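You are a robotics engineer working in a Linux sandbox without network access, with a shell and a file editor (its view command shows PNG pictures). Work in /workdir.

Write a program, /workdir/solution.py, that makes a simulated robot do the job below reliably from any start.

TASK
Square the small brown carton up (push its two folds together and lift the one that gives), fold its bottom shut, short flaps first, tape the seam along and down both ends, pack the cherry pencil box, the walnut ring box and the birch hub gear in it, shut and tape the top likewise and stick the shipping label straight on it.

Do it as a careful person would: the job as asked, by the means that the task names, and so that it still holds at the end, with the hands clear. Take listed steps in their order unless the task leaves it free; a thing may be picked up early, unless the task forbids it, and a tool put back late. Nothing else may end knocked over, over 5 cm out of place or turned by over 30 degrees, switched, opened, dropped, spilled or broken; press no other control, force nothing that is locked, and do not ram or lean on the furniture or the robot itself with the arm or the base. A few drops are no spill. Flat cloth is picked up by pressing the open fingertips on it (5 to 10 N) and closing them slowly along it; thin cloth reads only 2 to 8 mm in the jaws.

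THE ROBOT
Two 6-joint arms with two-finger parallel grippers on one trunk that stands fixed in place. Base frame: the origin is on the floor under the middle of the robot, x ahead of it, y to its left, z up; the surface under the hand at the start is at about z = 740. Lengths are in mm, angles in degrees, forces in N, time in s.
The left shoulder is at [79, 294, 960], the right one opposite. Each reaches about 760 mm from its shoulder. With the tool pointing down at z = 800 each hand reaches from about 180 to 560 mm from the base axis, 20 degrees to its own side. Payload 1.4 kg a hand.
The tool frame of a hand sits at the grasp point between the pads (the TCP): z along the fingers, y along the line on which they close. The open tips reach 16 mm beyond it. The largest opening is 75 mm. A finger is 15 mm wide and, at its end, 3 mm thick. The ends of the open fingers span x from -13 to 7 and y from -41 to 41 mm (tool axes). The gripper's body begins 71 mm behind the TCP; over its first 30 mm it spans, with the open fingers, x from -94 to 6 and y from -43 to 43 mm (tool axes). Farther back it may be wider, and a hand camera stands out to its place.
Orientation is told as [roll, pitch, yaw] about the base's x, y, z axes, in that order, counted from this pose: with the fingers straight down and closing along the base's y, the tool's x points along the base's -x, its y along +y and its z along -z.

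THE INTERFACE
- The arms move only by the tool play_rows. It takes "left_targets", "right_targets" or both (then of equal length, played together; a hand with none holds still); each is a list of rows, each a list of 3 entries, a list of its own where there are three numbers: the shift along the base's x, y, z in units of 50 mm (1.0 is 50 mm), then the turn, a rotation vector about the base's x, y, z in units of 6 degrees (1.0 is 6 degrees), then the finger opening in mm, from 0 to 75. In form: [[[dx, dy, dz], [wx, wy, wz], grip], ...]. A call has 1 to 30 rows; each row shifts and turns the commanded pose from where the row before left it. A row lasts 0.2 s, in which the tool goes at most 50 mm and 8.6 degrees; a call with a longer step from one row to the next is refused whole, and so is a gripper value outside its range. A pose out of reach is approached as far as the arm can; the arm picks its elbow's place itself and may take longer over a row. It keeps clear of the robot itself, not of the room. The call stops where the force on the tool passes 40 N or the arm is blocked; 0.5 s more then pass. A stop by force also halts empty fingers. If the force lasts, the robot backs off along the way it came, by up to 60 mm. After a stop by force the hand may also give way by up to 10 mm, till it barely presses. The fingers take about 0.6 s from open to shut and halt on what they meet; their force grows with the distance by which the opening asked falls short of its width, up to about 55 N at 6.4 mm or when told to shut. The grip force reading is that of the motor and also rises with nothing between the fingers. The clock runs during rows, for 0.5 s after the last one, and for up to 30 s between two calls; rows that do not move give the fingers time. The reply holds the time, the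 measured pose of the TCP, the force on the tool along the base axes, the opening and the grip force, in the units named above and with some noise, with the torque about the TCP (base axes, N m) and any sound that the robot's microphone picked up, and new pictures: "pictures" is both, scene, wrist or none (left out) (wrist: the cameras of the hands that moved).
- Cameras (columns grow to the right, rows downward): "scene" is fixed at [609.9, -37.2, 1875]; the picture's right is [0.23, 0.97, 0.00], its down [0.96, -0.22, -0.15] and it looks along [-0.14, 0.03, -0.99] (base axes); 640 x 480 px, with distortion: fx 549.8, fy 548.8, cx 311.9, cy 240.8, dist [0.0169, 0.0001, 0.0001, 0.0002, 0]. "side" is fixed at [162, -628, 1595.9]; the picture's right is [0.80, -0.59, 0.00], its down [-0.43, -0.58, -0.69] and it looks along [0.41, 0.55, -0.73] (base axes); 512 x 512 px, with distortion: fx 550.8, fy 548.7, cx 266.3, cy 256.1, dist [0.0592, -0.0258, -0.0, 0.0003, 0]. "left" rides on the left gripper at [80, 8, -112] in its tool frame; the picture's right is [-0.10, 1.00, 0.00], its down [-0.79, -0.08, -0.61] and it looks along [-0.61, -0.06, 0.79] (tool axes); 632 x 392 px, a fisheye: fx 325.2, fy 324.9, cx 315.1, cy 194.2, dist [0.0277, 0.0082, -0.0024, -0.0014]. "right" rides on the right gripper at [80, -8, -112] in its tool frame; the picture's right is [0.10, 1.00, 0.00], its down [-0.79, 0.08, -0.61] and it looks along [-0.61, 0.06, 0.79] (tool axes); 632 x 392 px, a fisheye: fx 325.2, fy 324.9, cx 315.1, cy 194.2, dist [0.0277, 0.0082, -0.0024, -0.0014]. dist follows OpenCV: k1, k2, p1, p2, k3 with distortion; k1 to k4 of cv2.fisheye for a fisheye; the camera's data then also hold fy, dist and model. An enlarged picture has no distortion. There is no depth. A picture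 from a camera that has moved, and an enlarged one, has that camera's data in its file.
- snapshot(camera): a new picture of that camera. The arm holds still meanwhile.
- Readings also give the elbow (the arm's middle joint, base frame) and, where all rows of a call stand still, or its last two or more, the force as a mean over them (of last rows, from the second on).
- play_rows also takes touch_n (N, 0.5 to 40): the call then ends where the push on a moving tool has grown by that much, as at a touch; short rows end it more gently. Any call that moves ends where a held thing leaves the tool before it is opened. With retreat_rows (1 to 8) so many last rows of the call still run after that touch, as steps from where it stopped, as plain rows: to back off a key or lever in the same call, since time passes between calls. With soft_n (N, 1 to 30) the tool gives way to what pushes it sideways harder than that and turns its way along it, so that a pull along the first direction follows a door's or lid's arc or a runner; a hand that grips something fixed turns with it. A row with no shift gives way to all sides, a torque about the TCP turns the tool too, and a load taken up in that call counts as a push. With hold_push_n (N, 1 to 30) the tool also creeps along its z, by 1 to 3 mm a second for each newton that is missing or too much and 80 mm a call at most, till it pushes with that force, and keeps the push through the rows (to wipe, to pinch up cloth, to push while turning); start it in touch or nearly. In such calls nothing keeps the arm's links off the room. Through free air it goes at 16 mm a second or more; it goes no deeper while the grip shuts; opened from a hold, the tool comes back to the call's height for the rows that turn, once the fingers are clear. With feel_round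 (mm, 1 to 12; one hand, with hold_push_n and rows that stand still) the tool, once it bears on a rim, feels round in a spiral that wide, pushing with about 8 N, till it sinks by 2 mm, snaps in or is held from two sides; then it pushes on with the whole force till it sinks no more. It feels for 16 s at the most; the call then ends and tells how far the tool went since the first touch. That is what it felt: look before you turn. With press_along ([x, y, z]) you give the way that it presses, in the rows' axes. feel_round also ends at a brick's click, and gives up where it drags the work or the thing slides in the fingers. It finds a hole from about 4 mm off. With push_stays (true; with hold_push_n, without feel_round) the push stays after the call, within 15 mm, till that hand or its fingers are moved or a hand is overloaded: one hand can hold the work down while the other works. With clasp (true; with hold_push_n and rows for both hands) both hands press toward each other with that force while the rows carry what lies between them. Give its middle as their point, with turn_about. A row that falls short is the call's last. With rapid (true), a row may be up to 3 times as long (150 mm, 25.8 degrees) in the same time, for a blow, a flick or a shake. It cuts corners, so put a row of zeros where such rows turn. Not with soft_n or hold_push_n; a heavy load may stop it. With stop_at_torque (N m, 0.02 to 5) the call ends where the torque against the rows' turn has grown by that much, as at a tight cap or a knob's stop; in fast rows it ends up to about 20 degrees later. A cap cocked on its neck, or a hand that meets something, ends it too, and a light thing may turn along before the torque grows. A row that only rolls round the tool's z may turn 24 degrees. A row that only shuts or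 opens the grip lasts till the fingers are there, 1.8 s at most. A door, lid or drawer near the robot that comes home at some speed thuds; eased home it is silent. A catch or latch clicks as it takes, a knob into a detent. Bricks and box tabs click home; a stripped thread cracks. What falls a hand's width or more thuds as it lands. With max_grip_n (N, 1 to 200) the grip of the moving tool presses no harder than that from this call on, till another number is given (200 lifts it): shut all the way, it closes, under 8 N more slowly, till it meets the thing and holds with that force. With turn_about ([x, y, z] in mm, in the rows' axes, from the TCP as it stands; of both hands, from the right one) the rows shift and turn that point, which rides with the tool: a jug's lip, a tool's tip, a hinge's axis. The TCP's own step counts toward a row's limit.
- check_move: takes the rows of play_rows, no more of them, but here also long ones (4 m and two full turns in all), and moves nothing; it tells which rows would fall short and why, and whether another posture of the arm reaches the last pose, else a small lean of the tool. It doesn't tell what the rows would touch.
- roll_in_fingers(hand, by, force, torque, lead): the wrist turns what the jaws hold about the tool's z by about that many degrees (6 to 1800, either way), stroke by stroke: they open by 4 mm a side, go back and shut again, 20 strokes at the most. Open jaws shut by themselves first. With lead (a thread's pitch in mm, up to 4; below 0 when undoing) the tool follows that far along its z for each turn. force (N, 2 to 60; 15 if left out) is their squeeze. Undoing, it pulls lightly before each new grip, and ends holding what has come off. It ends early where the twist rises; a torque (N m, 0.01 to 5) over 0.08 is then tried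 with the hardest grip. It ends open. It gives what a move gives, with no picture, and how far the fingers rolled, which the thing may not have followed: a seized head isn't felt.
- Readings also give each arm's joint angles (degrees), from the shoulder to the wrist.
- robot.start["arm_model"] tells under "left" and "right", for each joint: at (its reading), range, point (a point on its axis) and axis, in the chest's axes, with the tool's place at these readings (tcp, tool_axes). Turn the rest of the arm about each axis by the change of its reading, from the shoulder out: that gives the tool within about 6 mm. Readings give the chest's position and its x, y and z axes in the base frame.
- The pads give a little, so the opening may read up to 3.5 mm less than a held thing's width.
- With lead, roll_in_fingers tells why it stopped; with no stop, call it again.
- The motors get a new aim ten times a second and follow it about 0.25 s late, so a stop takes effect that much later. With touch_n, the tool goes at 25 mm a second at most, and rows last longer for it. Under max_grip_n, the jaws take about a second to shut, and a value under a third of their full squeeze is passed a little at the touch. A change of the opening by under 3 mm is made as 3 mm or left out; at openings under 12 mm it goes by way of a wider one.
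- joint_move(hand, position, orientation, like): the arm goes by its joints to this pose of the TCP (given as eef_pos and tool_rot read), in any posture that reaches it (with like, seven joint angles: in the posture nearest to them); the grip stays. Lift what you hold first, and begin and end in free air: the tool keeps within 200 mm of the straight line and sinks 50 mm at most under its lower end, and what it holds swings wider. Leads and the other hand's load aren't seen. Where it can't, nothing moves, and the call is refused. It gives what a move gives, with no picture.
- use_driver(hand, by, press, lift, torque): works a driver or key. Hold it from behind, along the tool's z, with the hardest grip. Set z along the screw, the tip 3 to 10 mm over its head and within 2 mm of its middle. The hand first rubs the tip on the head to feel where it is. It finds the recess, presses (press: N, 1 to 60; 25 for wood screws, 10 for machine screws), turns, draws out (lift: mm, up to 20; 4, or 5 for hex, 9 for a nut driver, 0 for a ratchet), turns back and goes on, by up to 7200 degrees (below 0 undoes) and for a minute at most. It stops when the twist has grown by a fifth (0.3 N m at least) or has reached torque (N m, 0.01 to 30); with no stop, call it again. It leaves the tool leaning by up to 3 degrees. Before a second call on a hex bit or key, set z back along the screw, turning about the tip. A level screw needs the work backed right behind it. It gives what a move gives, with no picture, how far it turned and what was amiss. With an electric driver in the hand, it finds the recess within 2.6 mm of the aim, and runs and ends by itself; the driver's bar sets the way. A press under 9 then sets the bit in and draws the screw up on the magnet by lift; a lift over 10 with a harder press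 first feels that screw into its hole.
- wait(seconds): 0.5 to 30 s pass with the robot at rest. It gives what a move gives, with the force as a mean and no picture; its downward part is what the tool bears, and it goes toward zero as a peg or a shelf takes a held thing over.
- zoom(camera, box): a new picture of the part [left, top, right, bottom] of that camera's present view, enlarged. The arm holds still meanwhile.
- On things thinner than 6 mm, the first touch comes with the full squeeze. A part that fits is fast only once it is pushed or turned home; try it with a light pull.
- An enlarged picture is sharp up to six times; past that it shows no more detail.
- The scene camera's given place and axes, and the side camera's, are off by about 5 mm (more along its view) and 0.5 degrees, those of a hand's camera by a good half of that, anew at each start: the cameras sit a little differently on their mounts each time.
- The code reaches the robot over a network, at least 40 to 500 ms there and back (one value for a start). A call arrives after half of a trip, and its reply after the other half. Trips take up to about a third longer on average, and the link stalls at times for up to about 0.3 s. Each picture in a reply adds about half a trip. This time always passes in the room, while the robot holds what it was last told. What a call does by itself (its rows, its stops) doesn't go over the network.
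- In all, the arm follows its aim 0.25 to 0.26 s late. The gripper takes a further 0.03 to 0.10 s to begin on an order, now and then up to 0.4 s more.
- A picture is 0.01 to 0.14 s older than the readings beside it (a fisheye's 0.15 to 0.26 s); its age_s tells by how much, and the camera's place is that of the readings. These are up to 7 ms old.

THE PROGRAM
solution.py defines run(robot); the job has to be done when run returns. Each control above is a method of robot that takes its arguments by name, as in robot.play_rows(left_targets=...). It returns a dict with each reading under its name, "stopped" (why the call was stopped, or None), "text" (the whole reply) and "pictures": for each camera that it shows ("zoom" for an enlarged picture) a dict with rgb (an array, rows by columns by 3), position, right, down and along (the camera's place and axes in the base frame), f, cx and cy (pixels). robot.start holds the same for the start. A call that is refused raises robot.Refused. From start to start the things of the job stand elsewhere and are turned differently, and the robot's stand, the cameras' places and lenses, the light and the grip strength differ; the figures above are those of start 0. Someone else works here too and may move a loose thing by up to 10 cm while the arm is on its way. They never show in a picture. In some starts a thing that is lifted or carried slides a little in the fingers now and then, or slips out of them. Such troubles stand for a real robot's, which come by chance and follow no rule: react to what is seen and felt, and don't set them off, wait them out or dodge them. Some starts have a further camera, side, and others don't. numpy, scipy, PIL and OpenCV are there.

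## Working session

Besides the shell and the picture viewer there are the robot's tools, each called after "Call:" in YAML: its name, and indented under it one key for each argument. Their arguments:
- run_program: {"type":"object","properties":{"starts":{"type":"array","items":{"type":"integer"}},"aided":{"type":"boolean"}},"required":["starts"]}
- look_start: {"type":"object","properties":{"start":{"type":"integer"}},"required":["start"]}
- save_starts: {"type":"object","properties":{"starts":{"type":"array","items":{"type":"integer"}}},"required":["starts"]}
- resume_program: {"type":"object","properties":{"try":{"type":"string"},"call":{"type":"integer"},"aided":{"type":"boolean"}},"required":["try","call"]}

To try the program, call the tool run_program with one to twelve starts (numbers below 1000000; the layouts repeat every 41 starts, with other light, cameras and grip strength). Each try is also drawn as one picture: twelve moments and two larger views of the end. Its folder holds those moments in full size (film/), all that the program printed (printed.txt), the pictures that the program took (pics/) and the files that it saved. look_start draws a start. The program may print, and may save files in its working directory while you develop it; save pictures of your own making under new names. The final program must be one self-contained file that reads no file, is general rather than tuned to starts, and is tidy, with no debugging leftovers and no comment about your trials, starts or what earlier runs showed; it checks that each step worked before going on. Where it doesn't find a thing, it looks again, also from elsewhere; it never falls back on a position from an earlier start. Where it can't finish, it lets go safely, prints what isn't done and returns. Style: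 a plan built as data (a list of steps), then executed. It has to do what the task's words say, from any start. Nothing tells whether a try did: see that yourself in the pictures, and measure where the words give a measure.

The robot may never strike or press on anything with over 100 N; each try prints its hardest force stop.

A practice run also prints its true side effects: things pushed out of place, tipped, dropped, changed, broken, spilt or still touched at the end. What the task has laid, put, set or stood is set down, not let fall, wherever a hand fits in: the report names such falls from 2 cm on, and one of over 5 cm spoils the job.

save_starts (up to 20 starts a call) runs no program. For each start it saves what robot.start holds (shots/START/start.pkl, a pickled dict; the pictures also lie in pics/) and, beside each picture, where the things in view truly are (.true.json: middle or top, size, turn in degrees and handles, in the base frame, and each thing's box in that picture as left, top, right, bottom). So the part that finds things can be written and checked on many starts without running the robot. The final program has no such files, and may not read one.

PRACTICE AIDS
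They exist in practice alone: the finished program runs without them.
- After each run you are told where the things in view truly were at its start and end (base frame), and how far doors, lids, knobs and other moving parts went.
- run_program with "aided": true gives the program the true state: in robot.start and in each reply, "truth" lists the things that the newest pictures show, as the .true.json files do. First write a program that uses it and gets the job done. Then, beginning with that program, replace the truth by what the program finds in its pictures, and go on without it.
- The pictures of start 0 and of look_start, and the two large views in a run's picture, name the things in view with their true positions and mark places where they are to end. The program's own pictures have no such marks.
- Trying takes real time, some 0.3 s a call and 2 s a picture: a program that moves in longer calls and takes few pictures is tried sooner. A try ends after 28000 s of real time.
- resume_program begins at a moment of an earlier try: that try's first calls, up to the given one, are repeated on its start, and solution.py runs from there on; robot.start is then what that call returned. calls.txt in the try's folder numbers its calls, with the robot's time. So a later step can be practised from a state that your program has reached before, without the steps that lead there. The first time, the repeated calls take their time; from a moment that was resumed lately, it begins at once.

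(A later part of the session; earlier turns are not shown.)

```bash
cd /workdir; cat src/c_view.py src/d_box.py src/d_things.py
```

```text
# ----------------------------------------------------------------------------- pictures

class View:
    """A picture and its camera."""

    def __init__(self, picture):
        self.rgb = np.asarray(picture['rgb'], np.float32)
        self.eye = np.array(picture['position'], float)
        self.axes = np.c_[picture['right'], picture['down'], picture['along']]
        self.f, self.centre = vec(picture['f'], picture.get('fy', picture['f'])), vec(picture['cx'], picture['cy'])
        self.fisheye = picture.get('model') == 'fisheye'
        self.dist = np.array(picture.get('dist', np.zeros(5)), float)
        self.size = vec(*self.rgb.shape[1::-1])
        self.hidden = np.zeros(self.rgb.shape[:2], np.uint8)
        self.images = {}

    def image(self, kind):
        if kind not in self.images:
            self.images[kind] = kind(self.rgb)
        return self.images[kind]

    def moved(self, shift, spin):
        view = copy.copy(self)
        view.eye, view.axes = self.eye + shift, turn(spin) @ self.axes
        return view

    def bend(self, r):
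        k = self.dist
        if self.fisheye:
            r = np.arctan(r)
            return r * (1 + r ** 2 * (k[0] + r ** 2 * (k[1] + r ** 2 * (k[2] + r ** 2 * k[3]))))
        return r * (1 + r ** 2 * k[0] + np.minimum(r, 1) ** 4 * k[1])

    def project(self, points):
        p = (points - self.eye) @ self.axes
        flat = p[..., :2] / np.maximum(p[..., 2:], 1e-3)
        r = norm(flat)[..., None] + 1e-9
        return self.centre + self.f * flat * self.bend(r) / r

    def rays(self, pixels):
        bent = (pixels - self.centre) / self.f
        table = tan(np.linspace(0, 80, 400))
        r = norm(bent)[..., None] + 1e-9
        flat = bent * np.interp(r, self.bend(table), table) / r
        return unit(np.concatenate([flat, np.ones_like(r)], -1)) @ self.axes.T

    def on_level(self, pixels, z):
        rays = self.rays(pixels)
        return self.eye + rays * (z - self.eye[2]) / rays[..., 2:]

    def hide(self, points):
        """Marks the part of the picture that these points span as hidden by the robot."""
        if ((points - self.eye) @ self.axes[:, 2] > 5).all():
            hull = cv2.convexHull(np.clip(self.project(points), -5000, 5000).astype(np.int32))
            cv2.fillConvexPoly(self.hidden, hull, 1)
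            cv2.polylines(self.hidden, [hull], True, 1, 7)

    def hide_balls(self, balls):
        ring = np.array([heading(a) for a in range(0, 360, 30)]) @ self.axes.T
        for ball in balls:
            self.hide(ball[:3] + ball[3] * ring)

    def shows(self, pixels, border=4):
        inside = ((pixels > border) & (pixels < self.size - border)).all(-1)
        return inside & (sample(self.hidden, pixels) == 0)


def gripper_hulls(opening):
    """Corner points of both fingers and of the gripper's body, in tool axes."""
    finger = np.array([(x, y + opening / 2, z) for z, xs, ys in ((16, (-10, 4), (0, 3)), (-15, (-22, 5), (0, 13)),
                                                                 (-55, (-60, 7), (0, 28)), (-71, (-60, 7), (0, 28)))
                       for x in xs for y in ys])
    body = np.array([(x, y, z) for x in (-60, 8) for y in (-46, -15, 15, 46) for z in (-66, -110)], float)
    return finger, finger * (1, -1, 1), body


def sample(image, pixels):
    flat = pixels.reshape(-1, 2)
    values = ndimage.map_coordinates(image, flat.T[::-1], order=1, mode='nearest')
    return values.reshape(pixels.shape[:-1])


def warmth(rgb):
    """How brown each pixel is: about 0 for the grey table and the robot, 1 for card and wood."""
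    rgb = cv2.GaussianBlur(rgb, (0, 0), 0.7)
    tint = (rgb[..., 0] - rgb[..., 2]) / (rgb.sum(-1) + 25)
    grey = np.percentile(tint[rgb.sum(-1) > 120], 15)
    return np.clip((tint - grey - 0.03) / 0.16, 0, 1)


def redness(rgb):
    rgb = cv2.GaussianBlur(rgb, (0, 0), 0.7)
    return np.clip((rgb @ vec(1, -2, 1) / (rgb.sum(-1) + 25) - 0.06) / 0.22, 0, 1)


def paleness(rgb):
    """Paper against the table and darker things, with the print taken out."""
    light = cv2.morphologyEx(cv2.GaussianBlur(rgb.min(-1), (0, 0), 0.7), cv2.MORPH_CLOSE, np.ones((5, 5)))
    return np.clip(light / np.percentile(light, 99.7) * 2.2 - 1.1, 0, 1)


def outline(view, blocks, others=(), step=7):
    """Points on the blocks' outline against the background: block, local place, pixel, outward direction."""
    which, local, pixels, outward = [], [], [], []
    for i, block in enumerate(blocks):
        eye = (view.eye - block.c) @ block.axes / block.half
        for k, a, b in itertools.product(range(3), (-1, 1), (-1, 1)):
            if (a * eye[k - 1] > 1) == (b * eye[k - 2] > 1):
                continue
            n = int(min(2 * block.half[k] * view.f[0] / norm(view.eye - block.c) / step, 30))
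            if n == 0:
                continue
            edge = np.roll(np.c_[np.linspace(-1, 1, n + 2)[1:-1], np.full(n, b), np.full(n, a)], k, 1)
            px = view.project(block.points(edge))
            across = unit(view.project(block.points(edge) + block.axes[:, k]) - px + 1e-12) @ [[0, 1], [-1, 0]]
            inner = view.project(block.points(edge * np.roll([1, 0.99, 0.99], k)))
            across *= np.sign(((px - inner) * across).sum(-1, keepdims=True))
            which, local, pixels, outward = which + [i] * n, local + [edge], pixels + [px], outward + [across]
    if not which:
        return np.zeros(0, int), np.zeros((0, 3)), np.zeros((0, 2)), np.zeros((0, 2))
    which, local, pixels, outward = np.array(which), np.vstack(local), np.vstack(pixels), np.vstack(outward)
    free = view.shows(pixels)
    for reach in (1.5, 4):
        rays = view.rays(pixels + reach * outward)
        for block in (*blocks, *others):
            free &= np.isinf(block.depth(view.eye, rays))
    return which[free], local[free], pixels[free], outward[free]


def located(blocks, which, local):
    c, half, axes = (np.array([getattr(b, name) for b in blocks])[which] for name in ('c', 'half', 'axes'))
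    return c + (axes @ (local * half)[..., None])[..., 0]


def edges_near(image, pixels, outward, reach):
    """For each point, how far outward the image steps down most within its reach, and by how much."""
    steps = np.arange(-1, 1.001, 0.5 / (reach.max(initial=0) + 4)) * (reach.max(initial=0) + 4)
    profile = sample(image, pixels[:, None] + steps[:, None] * outward[:, None])
    drop = ndimage.correlate1d(profile, np.r_[1, 2, 3, 3, 3, 2, 0, -2, -3, -3, -3, -2, -1] / 14, mode='nearest')
    far = np.abs(steps) / (reach[:, None] + 3)
    best = np.clip(np.where(far < 1, drop * (1 - 0.4 * far ** 2), -1).argmax(1), 1, len(steps) - 2)
    before, peak, after = (drop[np.arange(len(best)), best + k] for k in (-1, 0, 1))
    return steps[best] + 0.5 * np.clip((after - before) / (4 * peak - 2 * before - 2 * after + 1e-6), -1, 1), peak


def search(view, model, guesses, reach, kind=warmth, others=(), step=8):
    """The best of the guesses, each shifted over the table (its first two numbers), and how well it does."""
    line = np.arange(-(reach // step), reach // step + 1) * step
    shifts = np.array([(x, y, 0) for x in line for y in line], float)
    bare, best = copy.copy(view), (-1, guesses[0])
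    bare.hidden = np.zeros_like(view.hidden)
    for guess in guesses:
        blocks = model(guess)
        which, local, _, outward = outline(bare, blocks, others, step=12)
        points, across = located(blocks, which, local) + shifts[:, None], 0.8 * step * outward @ view.axes[:, :2].T
        inner, outer = view.project(points - across), view.project(points + across)
        shown = view.shows(inner) & view.shows(outer)
        drop = sample(view.image(kind), inner) - sample(view.image(kind), outer)
        score = (np.where(shown, drop, 0.3).sum(1) / (len(which) + 5))
        if score.max() > best[0]:
            best = score.max(), np.r_[guess[:2] + shifts[score.argmax(), :2], guess[2:]]
    return best[::-1]


def fit(views, model, guess, spread, sway, kind=warmth, others=()):
    """Moves a model's outline onto the edges in the views, whose cameras may move as sway allows.

    The unknowns are counted in standard deviations. Returns them, their covariance, and for each view
    how many points of the outline it shows and how many of those lie on an edge."""
    n = len(guess)

    def scene(s):
        moves = (sway @ s[n:]).reshape(-1, 6)
        return model(guess + spread * s[:n]), [view.moved(move[:3], move[3:]) for view, move in zip(views, moves)]

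    def shifts(s):
        blocks, moved = scene(s)
        return np.concatenate([((view.project(located(blocks, *m[:2])) - m[2]) * m[3]).sum(-1)
                               for view, m in zip(moved, marks)])

    s = np.zeros(n + sway.shape[1])
    for wide in (1.5, 1, 0.5, 0.25, 0.1, 0):
        blocks, moved = scene(s)
        marks = [outline(view, blocks, others) for view in moved]
        cuts = np.cumsum([len(m[0]) for m in marks])[:-1]
        J = np.stack([shifts(s + d) / 0.01 for d in 0.01 * np.eye(len(s))], -1)
        blur = np.hypot(0.7, 0.7 * np.concatenate([view.f[0] / norm(located(blocks, *m[:2]) - view.eye)
                                                   for view, m in zip(moved, marks)]))
        reach = np.clip(wide * norm(J), 2 * blur, 40)
        found = [edges_near(view.image(kind), m[2], m[3], r) for view, m, r in zip(views, marks, np.split(reach, cuts))]
        offset, strength = (np.concatenate(f) for f in zip(*found))
        step = np.zeros(len(s))
        for scale in np.geomspace(reach, np.maximum(1.5 * blur, reach / 4), 6):
            weight = np.clip(2.5 * strength - 0.4, 0, 1) / (1 + ((J @ step - offset) / scale) ** 2) ** 2 / (5 * blur ** 2)
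            H = J.T @ (weight[:, None] * J) + np.eye(len(s))
            step = np.linalg.solve(H, J.T @ (weight * offset) - s)
        s = s + step
    on_edge = np.split((strength > 0.25) & (np.abs(J @ step - offset) < 2.2 * blur), cuts)
    return s, np.linalg.inv(H), np.array([(len(e), e.sum()) for e in on_edge])


class Eyes:
    """Takes pictures, finds things in them, and learns on the way how the cameras and the arms are off."""

    PART = {'scene': slice(0, 6), LEFT: slice(6, 27), RIGHT: slice(27, 48)}

    def __init__(self, rig):
        self.rig, self.scene_error = rig, np.zeros(6)
        self.doubt = linalg.block_diag(np.diag(vec(4, 4, 7, 0.4, 0.4, 0.4) ** 2), rig.left.doubt(), rig.right.doubt())
        self.scene = View(rig.robot.start['pictures']['scene'])

    @property
    def error(self):
        return np.r_[self.scene_error, self.rig.left.error, self.rig.right.error]

    def forget(self, hand):
        """The passing joint offsets do not outlast a long move."""
        passing = self.PART[hand].start + np.arange(6, 12)
        self.doubt[passing], self.doubt[:, passing] = 0, 0
        self.doubt[passing, passing] = Arm.DOUBT[6:12] ** 2
        self.rig.arms[hand].believe(self.rig.arms[hand].error * (np.arange(21) // 6 != 1))

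    def look(self, camera='scene', around=None, size=None):
        """A new view; that of the scene camera may be enlarged to show so many millimetres around a point."""
        self.rig.rest()
        if around is None:
            view = View(self.rig.call('snapshot', camera=camera)['pictures'][camera])
        else:
            whole = self.scene
            half = min(size / 2 * whole.f[0] / norm(around - whole.eye), whole.size[1] / 2) * whole.size / whole.size[1]
            middle = np.clip(whole.project(around), half, whole.size - half)
            box = [int(v) for v in (*(middle - half), *(middle + half))]
            view = View(self.rig.call('zoom', camera=camera, box=box)['pictures']['zoom'])

        def placement(error):
            if camera == 'scene':
                return view.eye + error[:3], turn(error[3:6]) @ view.axes
            arm, error = self.rig.arms[camera], error[self.PART[camera]]
            (tcp, R), (read_tcp, read_R) = arm.pose(error=error), arm.reading
            return tcp + R @ read_R.T @ (view.eye - read_tcp), R @ turn(error[18:]) @ read_R.T @ view.axes

        eye, axes = placement(self.error)
        nudged = [placement(self.error + d) for d in 0.01 * np.eye(48)]
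        view.response = np.array([np.r_[e - eye, turn_of(a @ axes.T)] for e, a in nudged]).T / 0.01
        view.eye, view.axes, view.error = eye, axes, self.error
        for hand, arm in self.rig.arms.items():
            tcp, R = arm.pose()
            if hand == camera:
                for hull in gripper_hulls(arm.width):
                    view.hide(tcp + hull @ R.T)
            else:
                view.hide_balls(arm_balls(hand, arm.angles(), arm.width) + (0, 0, 0, 4))
            if arm.cargo is not None:
                view.hide_balls(placed(arm.cargo, tcp, R))
        return view

    def updated(self, view):
        move = view.response @ (self.error - view.error)
        return view.moved(move[:3], move[3:])

    def locate(self, views, model, guesses, spread, least=0.55, **options):
        """The model's numbers that fit the views best, or None where they do not show it."""
        spread, n = np.array(spread, float), len(spread)
        root = np.linalg.cholesky(self.doubt + 1e-9 * np.eye(48))
        U, S, Vt = np.linalg.svd(np.vstack([view.response for view in views]) @ root, full_matrices=False)
        views = [self.updated(view) for view in views]
        fits = [(guess, *fit(views, model, guess, spread, U * S, **options)) for guess in np.array(guesses, float)]
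        guess, s, covariance, counts = max(fits, key=lambda f: f[3].sum(0) @ (-0.5, 1) - f[1] @ f[1] / 2)
        shown, on_edge = counts.T
        self.last = s, covariance, counts
        if on_edge.sum() < max(12, least * shown.sum()):
            return None
        if (on_edge >= (least - 0.1) * shown - 5).all() and norm(s[n:]) < 3 + len(s[n:]) ** 0.5:
            basis = root @ Vt.T
            self.learn(basis @ s[n:], basis @ (np.eye(len(S)) - covariance[n:, n:]) @ basis.T)
        return guess + spread * s[:n]

    def learn(self, change, gain):
        error = self.error + change
        self.scene_error, self.doubt = error[:6], self.doubt - gain
        for hand, arm in self.rig.arms.items():
            arm.believe(error[self.PART[hand]])

    def touched(self, hand, level, point=TIP, doubt=1.2):
        """Learns from a touch that this point of the tool is at this height."""
        def height(error):
            tcp, R = self.rig.arms[hand].pose(error=error[self.PART[hand]])
            return (tcp + R @ point)[2]

        self.rig.rest()
        miss = level - height(self.error)
        slope = np.array([height(self.error + d) - height(self.error) for d in 0.01 * np.eye(48)]) / 0.01
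        along, variance = self.doubt @ slope, slope @ self.doubt @ slope + doubt ** 2
        if abs(miss) < 4 * variance ** 0.5 + 3:
            self.learn(along * miss / variance, np.outer(along, along) / variance)
        return miss

    def vantage(self, hand, target, blocks, sights=(), distance=(290, 430), height=(35, 85)):
        """Joint angles near the present ones from which the hand's camera sees the target from a new side."""
        random, n = np.random.default_rng(len(sights)), 6000
        rise = random.uniform(*height, (n, 1))
        sight = cos(rise) * heading(random.uniform(-180, 180, n)) - sin(rise) * Z
        R = aim(sight, random.normal(size=(n, 3))) @ turn(24 * Y)
        q = inverse(hand, target - random.uniform(*distance, (n, 1)) * sight - R @ vec(80, 8 * SIDE[hand], -112), R)
        cost = np.abs((q - self.rig.arms[hand].q) * RATES).max(1) + np.where(leeway(q) < 8, np.inf, 0)
        for other in sights:
            cost += 4 * np.maximum(35 - np.degrees(np.arccos(np.clip(sight @ other, -1, 1))), 0)
        best = np.argsort(cost)[:min(300, np.isfinite(cost).sum())]
        free = best[self.rig.gap(hand, q[best], 75, blocks) > 40]
        if not len(free):
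            raise Fault(f'the {hand} hand finds no place to look from')
        return q[free[0]], sight[free[0]]

# ----------------------------------------------------------------------------- the carton

LENGTH, WIDTH, HEIGHT, FLAP, BOARD = 220.0, 150.0, 101.0, 76.0, 3.0
STEP = 4.0                                              # the short flaps hinge so far below the long ones
LYING, ON_FLAPS, UPRIGHT = 'lying', 'on its flaps', 'upright'
NEAR, FAR = 'near', 'far'
NUMBERS = 'x', 'y', 'yaw', 'shear', LEFT, RIGHT, NEAR, FAR


class Box:
    """The carton: its place, its heading from the left end to the right, the angle at its near left
    corner, and how far each flap on the rim is folded. Lying, its rim faces the robot."""

    def __init__(self, numbers, stance):
        self.numbers, self.stance = np.array(numbers, float), stance
        x, y, self.yaw, self.shear = self.numbers[:4]
        self.u, self.w, self.up = heading(self.yaw), heading(self.yaw + 90), Z
        if stance == LYING:
            self.w, self.up = Z, -self.w
            self.middle = vec(x, y, TABLE + BOARD + WIDTH / 2 * sin(self.shear))
        else:
            self.middle = vec(x, y, TABLE + HEIGHT / 2 + (FLAP if stance == ON_FLAPS else BOARD))
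        self.s = cos(self.shear) * self.u + sin(self.shear) * self.w

    def __getitem__(self, name):
        return self.numbers[NUMBERS.index(name)]

    def but(self, stance=None, **changes):
        return Box([changes.get(name, self[name]) for name in NUMBERS], stance or self.stance)

    def at(self, along=0, across=0, up=0):
        """A point measured from the middle of the rim."""
        return self.middle + along * self.u + across * self.w + (up + HEIGHT / 2) * self.up

    def crease(self, flap):
        """The middle of a flap's crease, the direction of the crease, and the way inward."""
        sign = 1 if flap in (LEFT, NEAR) else -1
        if flap in HANDS:
            inward = sign * np.cross(self.s, self.up)
            return self.at(-sign * LENGTH / 2, 0, -STEP) - BOARD / 2 * inward, self.s, inward
        return self.at() - sign * (WIDTH * self.s + BOARD * self.w) / 2, self.u, sign * self.w

    def plates(self):
        plates, lower = [], 0 if self.stance == UPRIGHT else FLAP
        for flap in NUMBERS[4:]:
            hinge, along, inward = self.crease(flap)
            length, height = (WIDTH, HEIGHT - 2 * STEP) if flap in HANDS else (LENGTH, HEIGHT)
            folded = cos(self[flap]) * self.up + sin(self[flap]) * inward
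            for way, size in ((-self.up, (length + 2, BOARD, height + lower)), (folded, (length - 2, BOARD, FLAP))):
                plates.append(Block(hinge + size[2] / 2 * way, size, np.c_[along, np.cross(way, along), way]))
        return plates

    def bulk(self):
        """One block round it all."""
        axes = np.c_[self.u, self.w, self.up]
        corners = np.array(list(itertools.product((-1, 1), repeat=3)))
        points = np.vstack([plate.points(corners) for plate in self.plates()]) @ axes
        return Block(axes @ (points.max(0) + points.min(0)) / 2, np.ptp(points, axis=0), axes)


def flat_box(x, y, yaw):
    return Box((x, y, yaw, 2, 0, 0, 0, 0), LYING)

# ----------------------------------------------------------------------------- the other things

class Thing:
    """Something that lies on the table at a place (x, y, yaw). All else is given in its own axes: the blocks
    whose outline shows in a kind of image, the blocks and balls that cover it, and how wide it is in the jaws."""

    def __init__(self, name, kind, shape, bulk=None, balls=None, width=0, weight=0, middle=(0, 0, 0), period=360):
        self.name, self.kind, self.shape, self.bulk, self.balls = name, kind, shape, bulk or shape, np.array(balls)
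        self.width, self.weight, self.middle, self.period = width, weight, vec(*middle), period
        self.span = 2 * max(norm(block.c[:2]) + norm(block.half[:2]) for block in self.shape)

    def model(self, place):
        return set_down(self.shape, *place)


def standing(x, y, size):
    return Block((x, y, size[2] / 2), size)


GUN = Thing('tape gun', redness, [Block((-89, -17.5, 29), (127, 21, 30)), *drum((36, 8.5, 54), 37.5, 1)],
            [standing(-89, -17.5, (128, 22, 46)), *drum((36, 8.5, 29), 54, 58, n=4), standing(122, -36, (64, 54, 58))],
            [(x, -17.5, 29, 19) for x in (-137, -110, -80, -50)] + [(141.5, -50.5, z, 13) for z in (14, 31, 48)]
            + [(36 + 30 * cos(a), 8.5 + 30 * sin(a), 31, 28) for a in range(0, 360, 60)] + [(110, -25, 22, 22)],
            width=22, weight=3.8, middle=(25, 0, 30))
PENCIL_BOX = Thing('pencil box', warmth, [standing(0, 0, (150, 48, 34))],
                   balls=[(x, 0, 17, 29) for x in range(-54, 55, 27)], width=48, weight=1, middle=(0, 0, 17), period=180)
RING_BOX = Thing('ring box', warmth, [standing(0, 0, (52, 52, 40))],
                 balls=[(0, 0, 20, 38)], width=52, weight=0.5, middle=(0, 0, 20), period=90)
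GEAR = Thing('hub gear', warmth, [Block((0, 0, 6), (54, 4.5, 12), turn(a * Z)) for a in range(0, 180, 30)]
             + drum((0, 0, 6), 19, 12, n=4) + drum((0, 0, 14), 12.5, 28, n=4), drum((0, 0, 14), 28, 28, n=4),
             balls=[(0, 0, 10, 29)], width=53, weight=0.2, middle=(0, 0, 8), period=30)
LABEL = Thing('label', paleness, [Block((0, 0, 75), (114, 76, 0.4))], [standing(28, 0, (120, 122, 74)), standing(-44, 0, (28, 76, 76))])
ITEMS = PENCIL_BOX, RING_BOX, GEAR
```

```bash
cd /workdir; cat src/e_job.py dev/harness.py dev/e.py
```

```text
# ----------------------------------------------------------------------------- the workplace

PARKED = vec(-10, -25, 110, 55, 90, 0)
WORK_YAW = -39.0                                        # the carton's heading at which both arms reach all they must


def together(*poses):
    """Waypoints by hand, from a row of poses of both hands."""
    return {hand: [pose[hand] for pose in poses] for hand in poses[0]}


def backed(at, by, grip=None):
    """The same pose, drawn back along the fingers."""
    return At(at.p - by * at.R[:, 2], at.R, at.grip if grip is None else grip, STILL)


def raised(at, by, grip=None):
    return At(at.p + by * Z, at.R, at.grip if grip is None else grip, STILL)


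class Job:
    """The robot and what it knows of the things on the table."""

    def __init__(self, rig):
        self.rig, self.eyes, self.arms = rig, rig.eyes, rig.arms
        self.move, self.left, self.right = rig.move, rig.left, rig.right
        self.box, self.spot, self.fixtures, self.places = None, None, [], {}

    def blocks(self, *without):
        blocks = self.fixtures + (self.box.plates() if self.box else [])
        return blocks + [block for thing, place in self.places.items() if thing not in without
                         for block in set_down(thing.bulk, *place)]

    def go(self, **goals):
        for hand, goal in goals.items():
            self.rig.travel(hand, goal, self.blocks())

    def park(self, *hands):
        self.go(**{hand: PARKED for hand in hands if norm(self.arms[hand].q - PARKED) > 10})

    def look_from_elsewhere(self, hand, target, sights, **options):
        q, sight = self.eyes.vantage(hand, target, self.blocks(), sights, **options)
        self.go(**{hand: q})
        sights.append(sight)
        return self.eyes.look(hand)

    def fit_box(self, views, **spread):
        """Fits the carton's outline; the numbers named may be about so far from what is believed."""
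        loose = dict.fromkeys(NUMBERS[4:], 1.5) if self.box.shear > 5 else {}
        spread = {'x': 12, 'y': 12, 'yaw': 5, **loose, **spread}

        def model(numbers):
            return self.box.but(**dict(zip(spread, numbers))).plates()

        guess = np.array([self.box[name] for name in spread])
        turned = [guess + a * (np.arange(len(guess)) == 2) for a in (0, -8, 8, -16, 16, -26, 26)]
        guesses = [guess] + [search(self.eyes.updated(view), model, turned, 120)[0] for view in views[:2]]
        found = self.eyes.locate(views, model, guesses, list(spread.values()))
        if found is not None:
            self.box = self.box.but(**dict(zip(spread, found)))
        return found is not None

    def fit_thing(self, views, thing):
        place = self.places[thing]
        turned = [place + (0, 0, a) for a in np.linspace(-45, 45, 13) if abs(a) <= thing.period / 2]
        guesses = [place] + [search(self.eyes.updated(view), thing.model, turned, 130, thing.kind, step=5)[0] for view in views]
        found = self.eyes.locate(views, thing.model, guesses, (10, 10, 6), kind=thing.kind)
        if found is not None:
            self.places[thing] = found
        return found is not None

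    def seek(self, name, fits, middle, size, hands, free):
        """Looks from above and from these hands until the views fit; the free hands may move for a better look."""
        views, sights = [self.eyes.look(around=middle, size=size)] + [self.eyes.look(hand) for hand in hands], []
        for hand in (*free, *free, None):
            if fits(views):
                return
            if hand:
                views = [self.look_from_elsewhere(hand, middle, sights), self.eyes.look(around=middle, size=size)]
        raise Fault(f'the {name} is not to be seen')

    def find(self, thing, *hands, free=()):
        middle = thing.model(self.places[thing])[0].c
        self.seek(thing.name, lambda views: self.fit_thing(views, thing), middle, thing.span + 240, hands, free)
        return self.places[thing]

    def find_box(self, *hands, free=(), **spread):
        self.seek('carton', lambda views: self.fit_box(views, **spread), self.box.middle, 520, hands, free)
        return self.box

    def study_box(self, hands=HANDS, looks=2, **spread):
        """Looks at the carton from several sides, which also tells where the hands truly are."""
        views, sights = [self.eyes.look(around=self.box.middle, size=520)], []
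        for hand in hands:
            for _ in range(looks):
                views.append(self.look_from_elsewhere(hand, self.box.middle, sights))
            self.park(hand)
        if not self.fit_box(views, **spread):
            self.find_box(free=hands, **spread)
        return self.box


# ----------------------------------------------------------------------------- picking and putting

class Hold:
    """A hand's hold on a thing: the fingertips and the tool axes, in the thing's own axes."""

    def __init__(self, hand, thing, tip, R):
        self.hand, self.thing, self.tip, self.R = hand, thing, vec(*tip), R
        self.opening = min(75, thing.width + 30)

    def at(self, place, up=0, back=0, grip=None):
        axes = turn(place[2] * Z)
        return backed(At(vec(place[0], place[1], TABLE + up) + axes @ self.tip, axes @ self.R), back, grip)

    def in_hand(self, points):
        return (points - self.tip) @ self.R + TIP

    def cargo(self):
        return np.c_[self.in_hand(self.thing.balls[:, :3]), self.thing.balls[:, 3]]

    def ease(self, job, place, blocks):
        """How much the arm has to spare, in its joints and all round, when it takes the thing there."""
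        q = np.array([job.arms[self.hand].joints(self.at(place, *offset)) for offset in ((0, 0), (25, 70))])
        if leeway(q).min() < 9:
            return leeway(q).min() - 9
        balls = arm_balls(self.hand, q, self.opening)
        room = [block.gap(balls).min() for block in blocks] + [(balls[:, 4:, 2] - balls[:, 4:, 3]).min() - TABLE + 8]
        return min(leeway(q).min() - 9, gap_to_trunk(balls).min() - 15, 2 * min(room) - 10)


def easiest(job, holds):
    """Of these holds on a thing, the easiest and the thing's place as it counts for that hold; None if none will do."""
    thing, blocks = holds[0].thing, job.blocks(holds[0].thing)
    ways = [(hold, job.places[thing] + (0, 0, a)) for hold in holds for a in range(0, 360, thing.period)]
    ease = [min(hold.ease(job, place, blocks), 25) for hold, place in ways]
    return ways[np.argmax(ease)] if max(ease) >= 0 else None


def holds_it(job, hold):
    return -5 < job.arms[hold.hand].width - hold.thing.width < 3


def check_hold(job, hold):
    if not holds_it(job, hold):
        raise Fault(f'the {hold.thing.name} is not in the fingers')


def reach_for(job, hold):
    """Brings the open fingers round a thing, looking on the way; false if it is not where it was."""
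    hand, thing = hold.hand, hold.thing
    job.go(**{hand: hold.at(job.places[thing], 25, 70, hold.opening)})
    for speed, offsets in ((15, [(25, 40), (25, 10)]), (8, [(0, 0)])):
        before, q = job.places[thing], job.arms[hand].q
        place = job.find(thing, hand, free=[hand])
        if norm(hold.at(place).p - hold.at(before).p) > 20 or abs(place[2] - before[2]) > 20 or norm(job.arms[hand].q - q) > 15:
            return False
        job.move(speed, **{hand: [hold.at(place, *offset) for offset in offsets]})
        job.rig.settle(hand, within=2.5)
    return True


def pick(job, *holds):
    """Takes a thing up from the table by one of these holds."""
    thing = holds[0].thing
    for _ in range(6):
        if not (way := easiest(job, holds)):
            raise Fault(f'the {thing.name} is out of reach')
        hold, job.places[thing] = way
        if not reach_for(job, hold):
            continue
        hand, arm, place = hold.hand, job.arms[hold.hand], job.places[thing]
        job.move(rows=5, **{hand: At(grip=0)})
        job.rig.show('grip', [hand])
        if holds_it(job, hold):
            arm.load, arm.cargo = (thing.weight, hold.in_hand(thing.middle)), hold.cargo()
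            del job.places[thing]
            job.move(15, **{hand: [hold.at(place, 30), hold.at(place, 50, 60)]})
            check_hold(job, hold)
            return hold
        job.move(rows=3, **{hand: At(grip=hold.opening)})
        job.move(20, **{hand: hold.at(place, 25, 70)})
    raise Fault(f'the {thing.name} could not be taken')


def release(job, hold, by):
    arm = job.arms[hold.hand]
    check_hold(job, hold)
    arm.load = arm.cargo = None
    job.move(rows=2, **{hold.hand: At(push=-1 * Z)})
    job.move(rows=4, **{hold.hand: At(grip=min(75, hold.thing.width + by), push=STILL)})


def put(job, hold, place):
    """Sets what is held down on the table."""
    hand = hold.hand
    job.arms[hand].point = TIP
    job.go(**{hand: hold.at(place, 50, 60)})
    job.move(15, **{hand: [hold.at(place, 30), hold.at(place, 15)]})
    job.move(5, **{hand: hold.at(place)})
    release(job, hold, 30)
    job.move(20, **{hand: hold.at(place, 25, 70)})
    job.places[hold.thing] = np.array(place, float)
# ---- dev harness
import pickle, json, traceback, sys
np.set_printoptions(precision=1, suppress=True, linewidth=220)
_log = open('log.txt', 'a') if __name__ == '<run_path>' else None
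_print = print
def print(*a): _print(*a, file=_log, flush=True)
def dproject(c, P):
    d = P - c['position']; return np.stack([c['cx'] + c['f'] * (d @ c['right']) / (d @ c['along']), c['cy'] + c['f'] * (d @ c['down']) / (d @ c['along'])], -1)
THINGS = {t.name: t for t in (*ITEMS, LABEL, GUN)}
def _enc(o):
    if isinstance(o, Thing): return '@' + o.name
    if type(o).__module__ in ('<run_path>', '__main__', __name__) and hasattr(o, '__dict__') and not callable(o): return ('__obj__', type(o).__name__, _enc(o.__dict__))
    if isinstance(o, dict): return {_enc(k): _enc(v) for k, v in o.items()}
    if isinstance(o, list): return [_enc(v) for v in o]
    return o
def _dec(o):
    if isinstance(o, str) and o[:1] == '@': return THINGS[o[1:]]
    if isinstance(o, tuple) and len(o) == 3 and isinstance(o[0], str) and o[0] == '__obj__':
        x = object.__new__(globals()[o[1]]); x.__dict__.update(_dec(o[2])); return x
    if isinstance(o, dict): return {_dec(k): _dec(v) for k, v in o.items()}
    if isinstance(o, list): return [_dec(v) for v in o]
    return o
class DevRig(Rig):
    def __init__(s, robot, resume=None):
        if resume: robot.start['pictures'] = pickle.load(open(f'/workdir/shots/{resume[0].split("start")[1]}/start.pkl', 'rb'))['pictures']
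        Rig.__init__(s, robot); s.n = 0; s.mem = {}; s.states = {}
        if resume:
            st = pickle.load(open(f'/workdir/runs/{resume[0]}/states.pkl', 'rb')); s.states = {k: v for k, v in st.items() if k <= resume[1]}
            d = _dec(pickle.loads(st[resume[1]])); s.arms, s.mem, s.n = d['arms'], d['mem'], resume[1]; s.left, s.right = s.arms[LEFT], s.arms[RIGHT]; s.dcams = st[-1]; s.eyes.scene_error, s.eyes.doubt = d['eyes']; [a.__dict__.setdefault('trim', np.zeros(6)) for a in s.arms.values()]
        else: s.dcams = s.states[-1] = {k: {**robot.start['pictures'][k], 'rgb': robot.start['pictures'][k]['rgb'].shape} for k in ('scene', 'side') if k in robot.start['pictures']}
    def keep(s):
        if hasattr(s, 'job'): s.mem['job'] = {k: v for k, v in s.job.__dict__.items() if k not in ('rig', 'eyes', 'arms', 'move', 'left', 'right')}
        s.states[s.n] = pickle.dumps(_enc(dict(arms=s.arms, mem=s.mem, eyes=(s.eyes.scene_error, s.eyes.doubt)))); pickle.dump(s.states, open('states.pkl', 'wb'))
    def call(s, control, **a):
        r = Rig.call(s, control, **a); s.n += 1
        if control == 'play_rows':
            x = [l for l in r['text'].splitlines() if not l.startswith(('clock', 'left_', 'right_', 'chest')) and 'joints allow' not in l and 'picture' not in l]
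            if x or r['stopped']: print(f'   [{s.n}] >>', str(x)[:170])
        s.keep(); return r
    def show(s, tag='', hands=HANDS):
        if not getattr(s, 'verbose', False): return
        t = f"[{s.n}] {tag} t={s.reply.get('clock')}"
        for h in hands:
            a = s.arms[h]; t += f"\n    {h[0]} p={a.now.p} e={a.now.p-a.goal.p} er={turn_of(a.now.R@a.goal.R.T)} F={a.force} w={a.width} q={np.round(a.q).astype(int)}"
        print(t); s.keep()
    def dsave(s, name, p):
        cv2.imwrite(f'v{s.n:03d}_{name}.png', p['rgb'][:, :, ::-1])
        pickle.dump(dict(cam={k: v for k, v in p.items() if k != 'rgb'}, truth=s.reply.get('truth'), arms=_enc(s.arms)), open(f'v{s.n:03d}_{name}.pkl', 'wb'))
    def dlook(s, cam, P, size, name):
        if cam in HANDS: s.dsave(name, s.call('snapshot', camera=cam)['pictures'][cam]); return
        c = s.dcams[cam]; u = dproject(c, np.asarray(P, float)); h, w = c['rgb'][:2]
        k = size / 2 * c['f'] / norm(P - np.array(c['position'])); kx = k * w / h
        s.dsave(name, s.call('zoom', camera=cam, box=[int(b) for b in (max(0, u[0] - kx), max(0, u[1] - k), min(w, u[0] + kx), min(h, u[1] + k))])['pictures']['zoom'])
    def oracle(s, **paths):
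        import re
        rows = {}
        for h, path in paths.items():
            a = copy.copy(s.arms[h]); last = a.sent; rows[h + '_targets'] = []
            for at in path:
                p, R = a.command(At(grip=0, push=STILL).after(a.goal).after(a.goal) if at is None else at.after(a.goal)); rows[h + '_targets'].append([((p - last[0]) / 50).tolist(), (turn_of(R @ last[1].T) / 6).tolist(), float(a.grip)]); last = p, R
        if 'DRY' in globals(): return ''
        t = s.robot.check_move(**rows)['text']; m = re.findall(r'(\w)\w+ hand would fall short: row (\d+).*?: (.*?); short by ([\d.]+)', t)
        return ' '.join(f'{h}{k}{"A" if "other arm" in w else "B" if "body" in w else "J"}' for h, k, w, d in m) or ('ok' if 'every row' in t else t[:60])
    def truth(s):
        t = s.reply.get('truth') or []
        if isinstance(t, dict): t = t['things']
        return {x['name'].replace('small brown carton ', ''): x for x in t}
    def carton(s):
        T = s.truth(); o = ''
        if 'small brown carton' in T:
            x = T['small brown carton']; o += f"C {x['centre']} yaw {x['yaw']} tilt {x['tilt']} "
        o += ' '.join(f"{''.join(w[0] for w in k.split())}={x['now']:.0f}" for k, x in sorted(T.items(), key=lambda kv: kv[0].split()[1:]+kv[0].split()[:1]) if 'now' in x)
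        print('   ', o)
    def seen(s):
        if 'DRY' in globals(): return
        s.call('snapshot', camera='scene'); s.carton()
    def sketch(s, views, blocks, name, others=()):
        for k, v in enumerate(views):
            v = s.eyes.updated(v); im = np.ascontiguousarray(v.rgb[:, :, ::-1].astype(np.uint8))
            for p in outline(v, blocks, others)[2]: cv2.circle(im, tuple(int(round(c * 8)) for c in p), 9, (0, 255, 0), -1, cv2.LINE_AA, 3)
            cv2.imwrite(f'v{s.n:03d}_{name}{k}.png', im)
class DevJob(Job):
    def __init__(s, robot, resume=None):
        rig = DevRig(robot, resume); Job.__init__(s, rig); s.sk = True
        s.__dict__.update(rig.mem.get('job', {})); rig.job = s
        if s.__dict__.pop('things', None): sp = s.spot; s.stub(22); s.spot = sp
    def fit_box(s, views, **spread):
        if 'DRY' in globals(): return True
        pickle.dump(_enc(dict(views=[dict(v.__dict__, rgb=v.rgb.astype(np.uint8), images={}) for v in views], box=s.box, spread=spread, arms=s.arms, eyes=(s.eyes.scene_error, s.eyes.doubt), truth=s.rig.truth())), open(f'f{s.rig.n:03d}.pkl', 'wb'))
        b0 = s.box; e0 = {h: a.now.p for h, a in s.arms.items()}; ok = Job.fit_box(s, views, **spread); z, cov, cnt = s.eyes.last
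        T = s.rig.truth(); x = T.get('small brown carton'); t = ''
        if x:
            f = s.box.crease(NEAR)[0] - 50.5 * s.box.up
            if s.box.stance == UPRIGHT: f = s.box.crease(FAR)[0] - 50.5 * Z
            t = f"err {f - x['centre']} {wrap(s.box.yaw - x['yaw'], 180):.1f}"
        print(f"[{s.rig.n}] fit {ok} {s.box.numbers} d={(s.box.numbers - b0.numbers)[:4]} cnt={cnt.tolist()} |s|={norm(z[len(spread) + 3:]):.1f} {t} tips", *[s.arms[h].now.p - e0[h] for h in HANDS]); s.rig.carton()
        if s.sk: s.rig.sketch(views, s.box.plates(), 'fit')
        s.rig.keep(); return ok
    def where(job, n): job.rig.rest(); box=job.box; A=np.c_[box.u,box.w,Z]; print(f'[{job.rig.n}]',n,(job.right.now.p-box.at())@A,'er',turn_of(job.right.now.R@job.right.goal.R.T)@A,'F',job.right.force@A); job.rig.keep()
    def see(job, n, al=90, up=-10): job.where(n); job.rig.dlook('side', job.box.at(al,0,up), 260, n)
    def fit_thing(s, views, thing):
        if 'DRY' in globals(): return True
        pickle.dump(_enc(dict(views=[dict(v.__dict__, rgb=v.rgb.astype(np.uint8), images={}) for v in views], place=s.places[thing], thing=thing.name, arms=s.arms, eyes=(s.eyes.scene_error, s.eyes.doubt), truth=s.rig.truth())), open(f't{s.rig.n:03d}.pkl', 'wb'))
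        p0 = s.places[thing]; ok = Job.fit_thing(s, views, thing); z, cov, cnt = s.eyes.last; p = s.places[thing]
        t = [f"true {x['centre']} {x['yaw']}" for k, x in s.rig.truth().items() if thing.name in k and 'feeder' not in k]
        print(f"[{s.rig.n}] {thing.name} {ok} {p} d={p - p0} cnt={cnt.tolist()} |s|={norm(z[3:]):.1f}", *t)
        if s.sk: s.rig.sketch(views, thing.model(p), 'fit')
        s.rig.keep(); return ok
    def stub(s, st):
        T = json.load(open(f'/workdir/shots/{st}/pics/000_scene.true.json')); T = {x['name']: x for x in (T['things'] if isinstance(T, dict) else T)}
        s.places = {t: vec(*x['centre'][:2], x['yaw'] + 90 * (t is LABEL)) for t in (*ITEMS, LABEL) for k, x in T.items() if t.name in k and 'feeder' not in k}; s.places[GUN] = vec(439, -449, 10)
        s.fixtures = [Block((850, 0, 880), (300, 500, 280)), Block((400, 800, 1000), (1200, 400, 1000))]; s.spot = vec(420, 15)
if 'DRY' in globals(): Eyes.look = lambda s, *a, **k: None; Rig.rest = lambda s: None
def run(robot):
    try: exp(robot)
    except Exception: print(traceback.format_exc()[-700:])
DevJob.reserved = lambda s: [lying(415, 15, -85, (320, 250, 100)), lying(432, -55, -39, (330, 250, 100))]
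DevJob.bare = lambda s, balls: balls[:, 0].min() > 280 and balls[:, 1].max() < 460
def pinL(p,yaw,th,sg=15,cam=-1,grip=None,push=STILL):
    a=heading(yaw); b=np.cross(Z,a); f=cos(th)*a-sin(th)*Z
    return At(p,aim(cos(sg)*f+sin(sg)*b,cam*(cos(sg)*b-sin(sg)*f)),grip,push)
def exp(robot):
    j = DevJob(robot,('077_start22',622)); b=j.rig; b.verbose=True; j.sk=False
    def on(u,h,th,**k): return pinL(j.box.at(u,-35,1.5+h),j.box.yaw,th,**k)
    def look(n): b.rest(); b.show(n,[RIGHT]); b.dlook('side',j.box.at(-10,-35,10),230,n); print([(x['centre'],x['yaw'],x['tilt'],x['foot_top_z']) for k,x in b.truth().items() if 'shipping' in k]); b.carton()
    j.move(20,right=raised(j.right.goal,40)); j.move(20,right=on(-22,130,25)); j.find_box(RIGHT,shear=2)
    j.move(10,right=on(-22,75,25)); b.settle(RIGHT); look('above')
    j.move(5,right=on(-23,55,25)); look('touch')
    j.move(5,right=[on(-37,32,24),on(-42,15,22),on(-44,5,22)]); look('laid')
    j.move(rows=4,right=on(-44,8,22,grip=10)); look('open')
    j.move(5,right=on(-75,9,22)); look('out')
    j.move(10,right=on(-90,60,22)); look('away'); j.park(RIGHT); b.dlook('scene',j.box.at(),300,'end')
```

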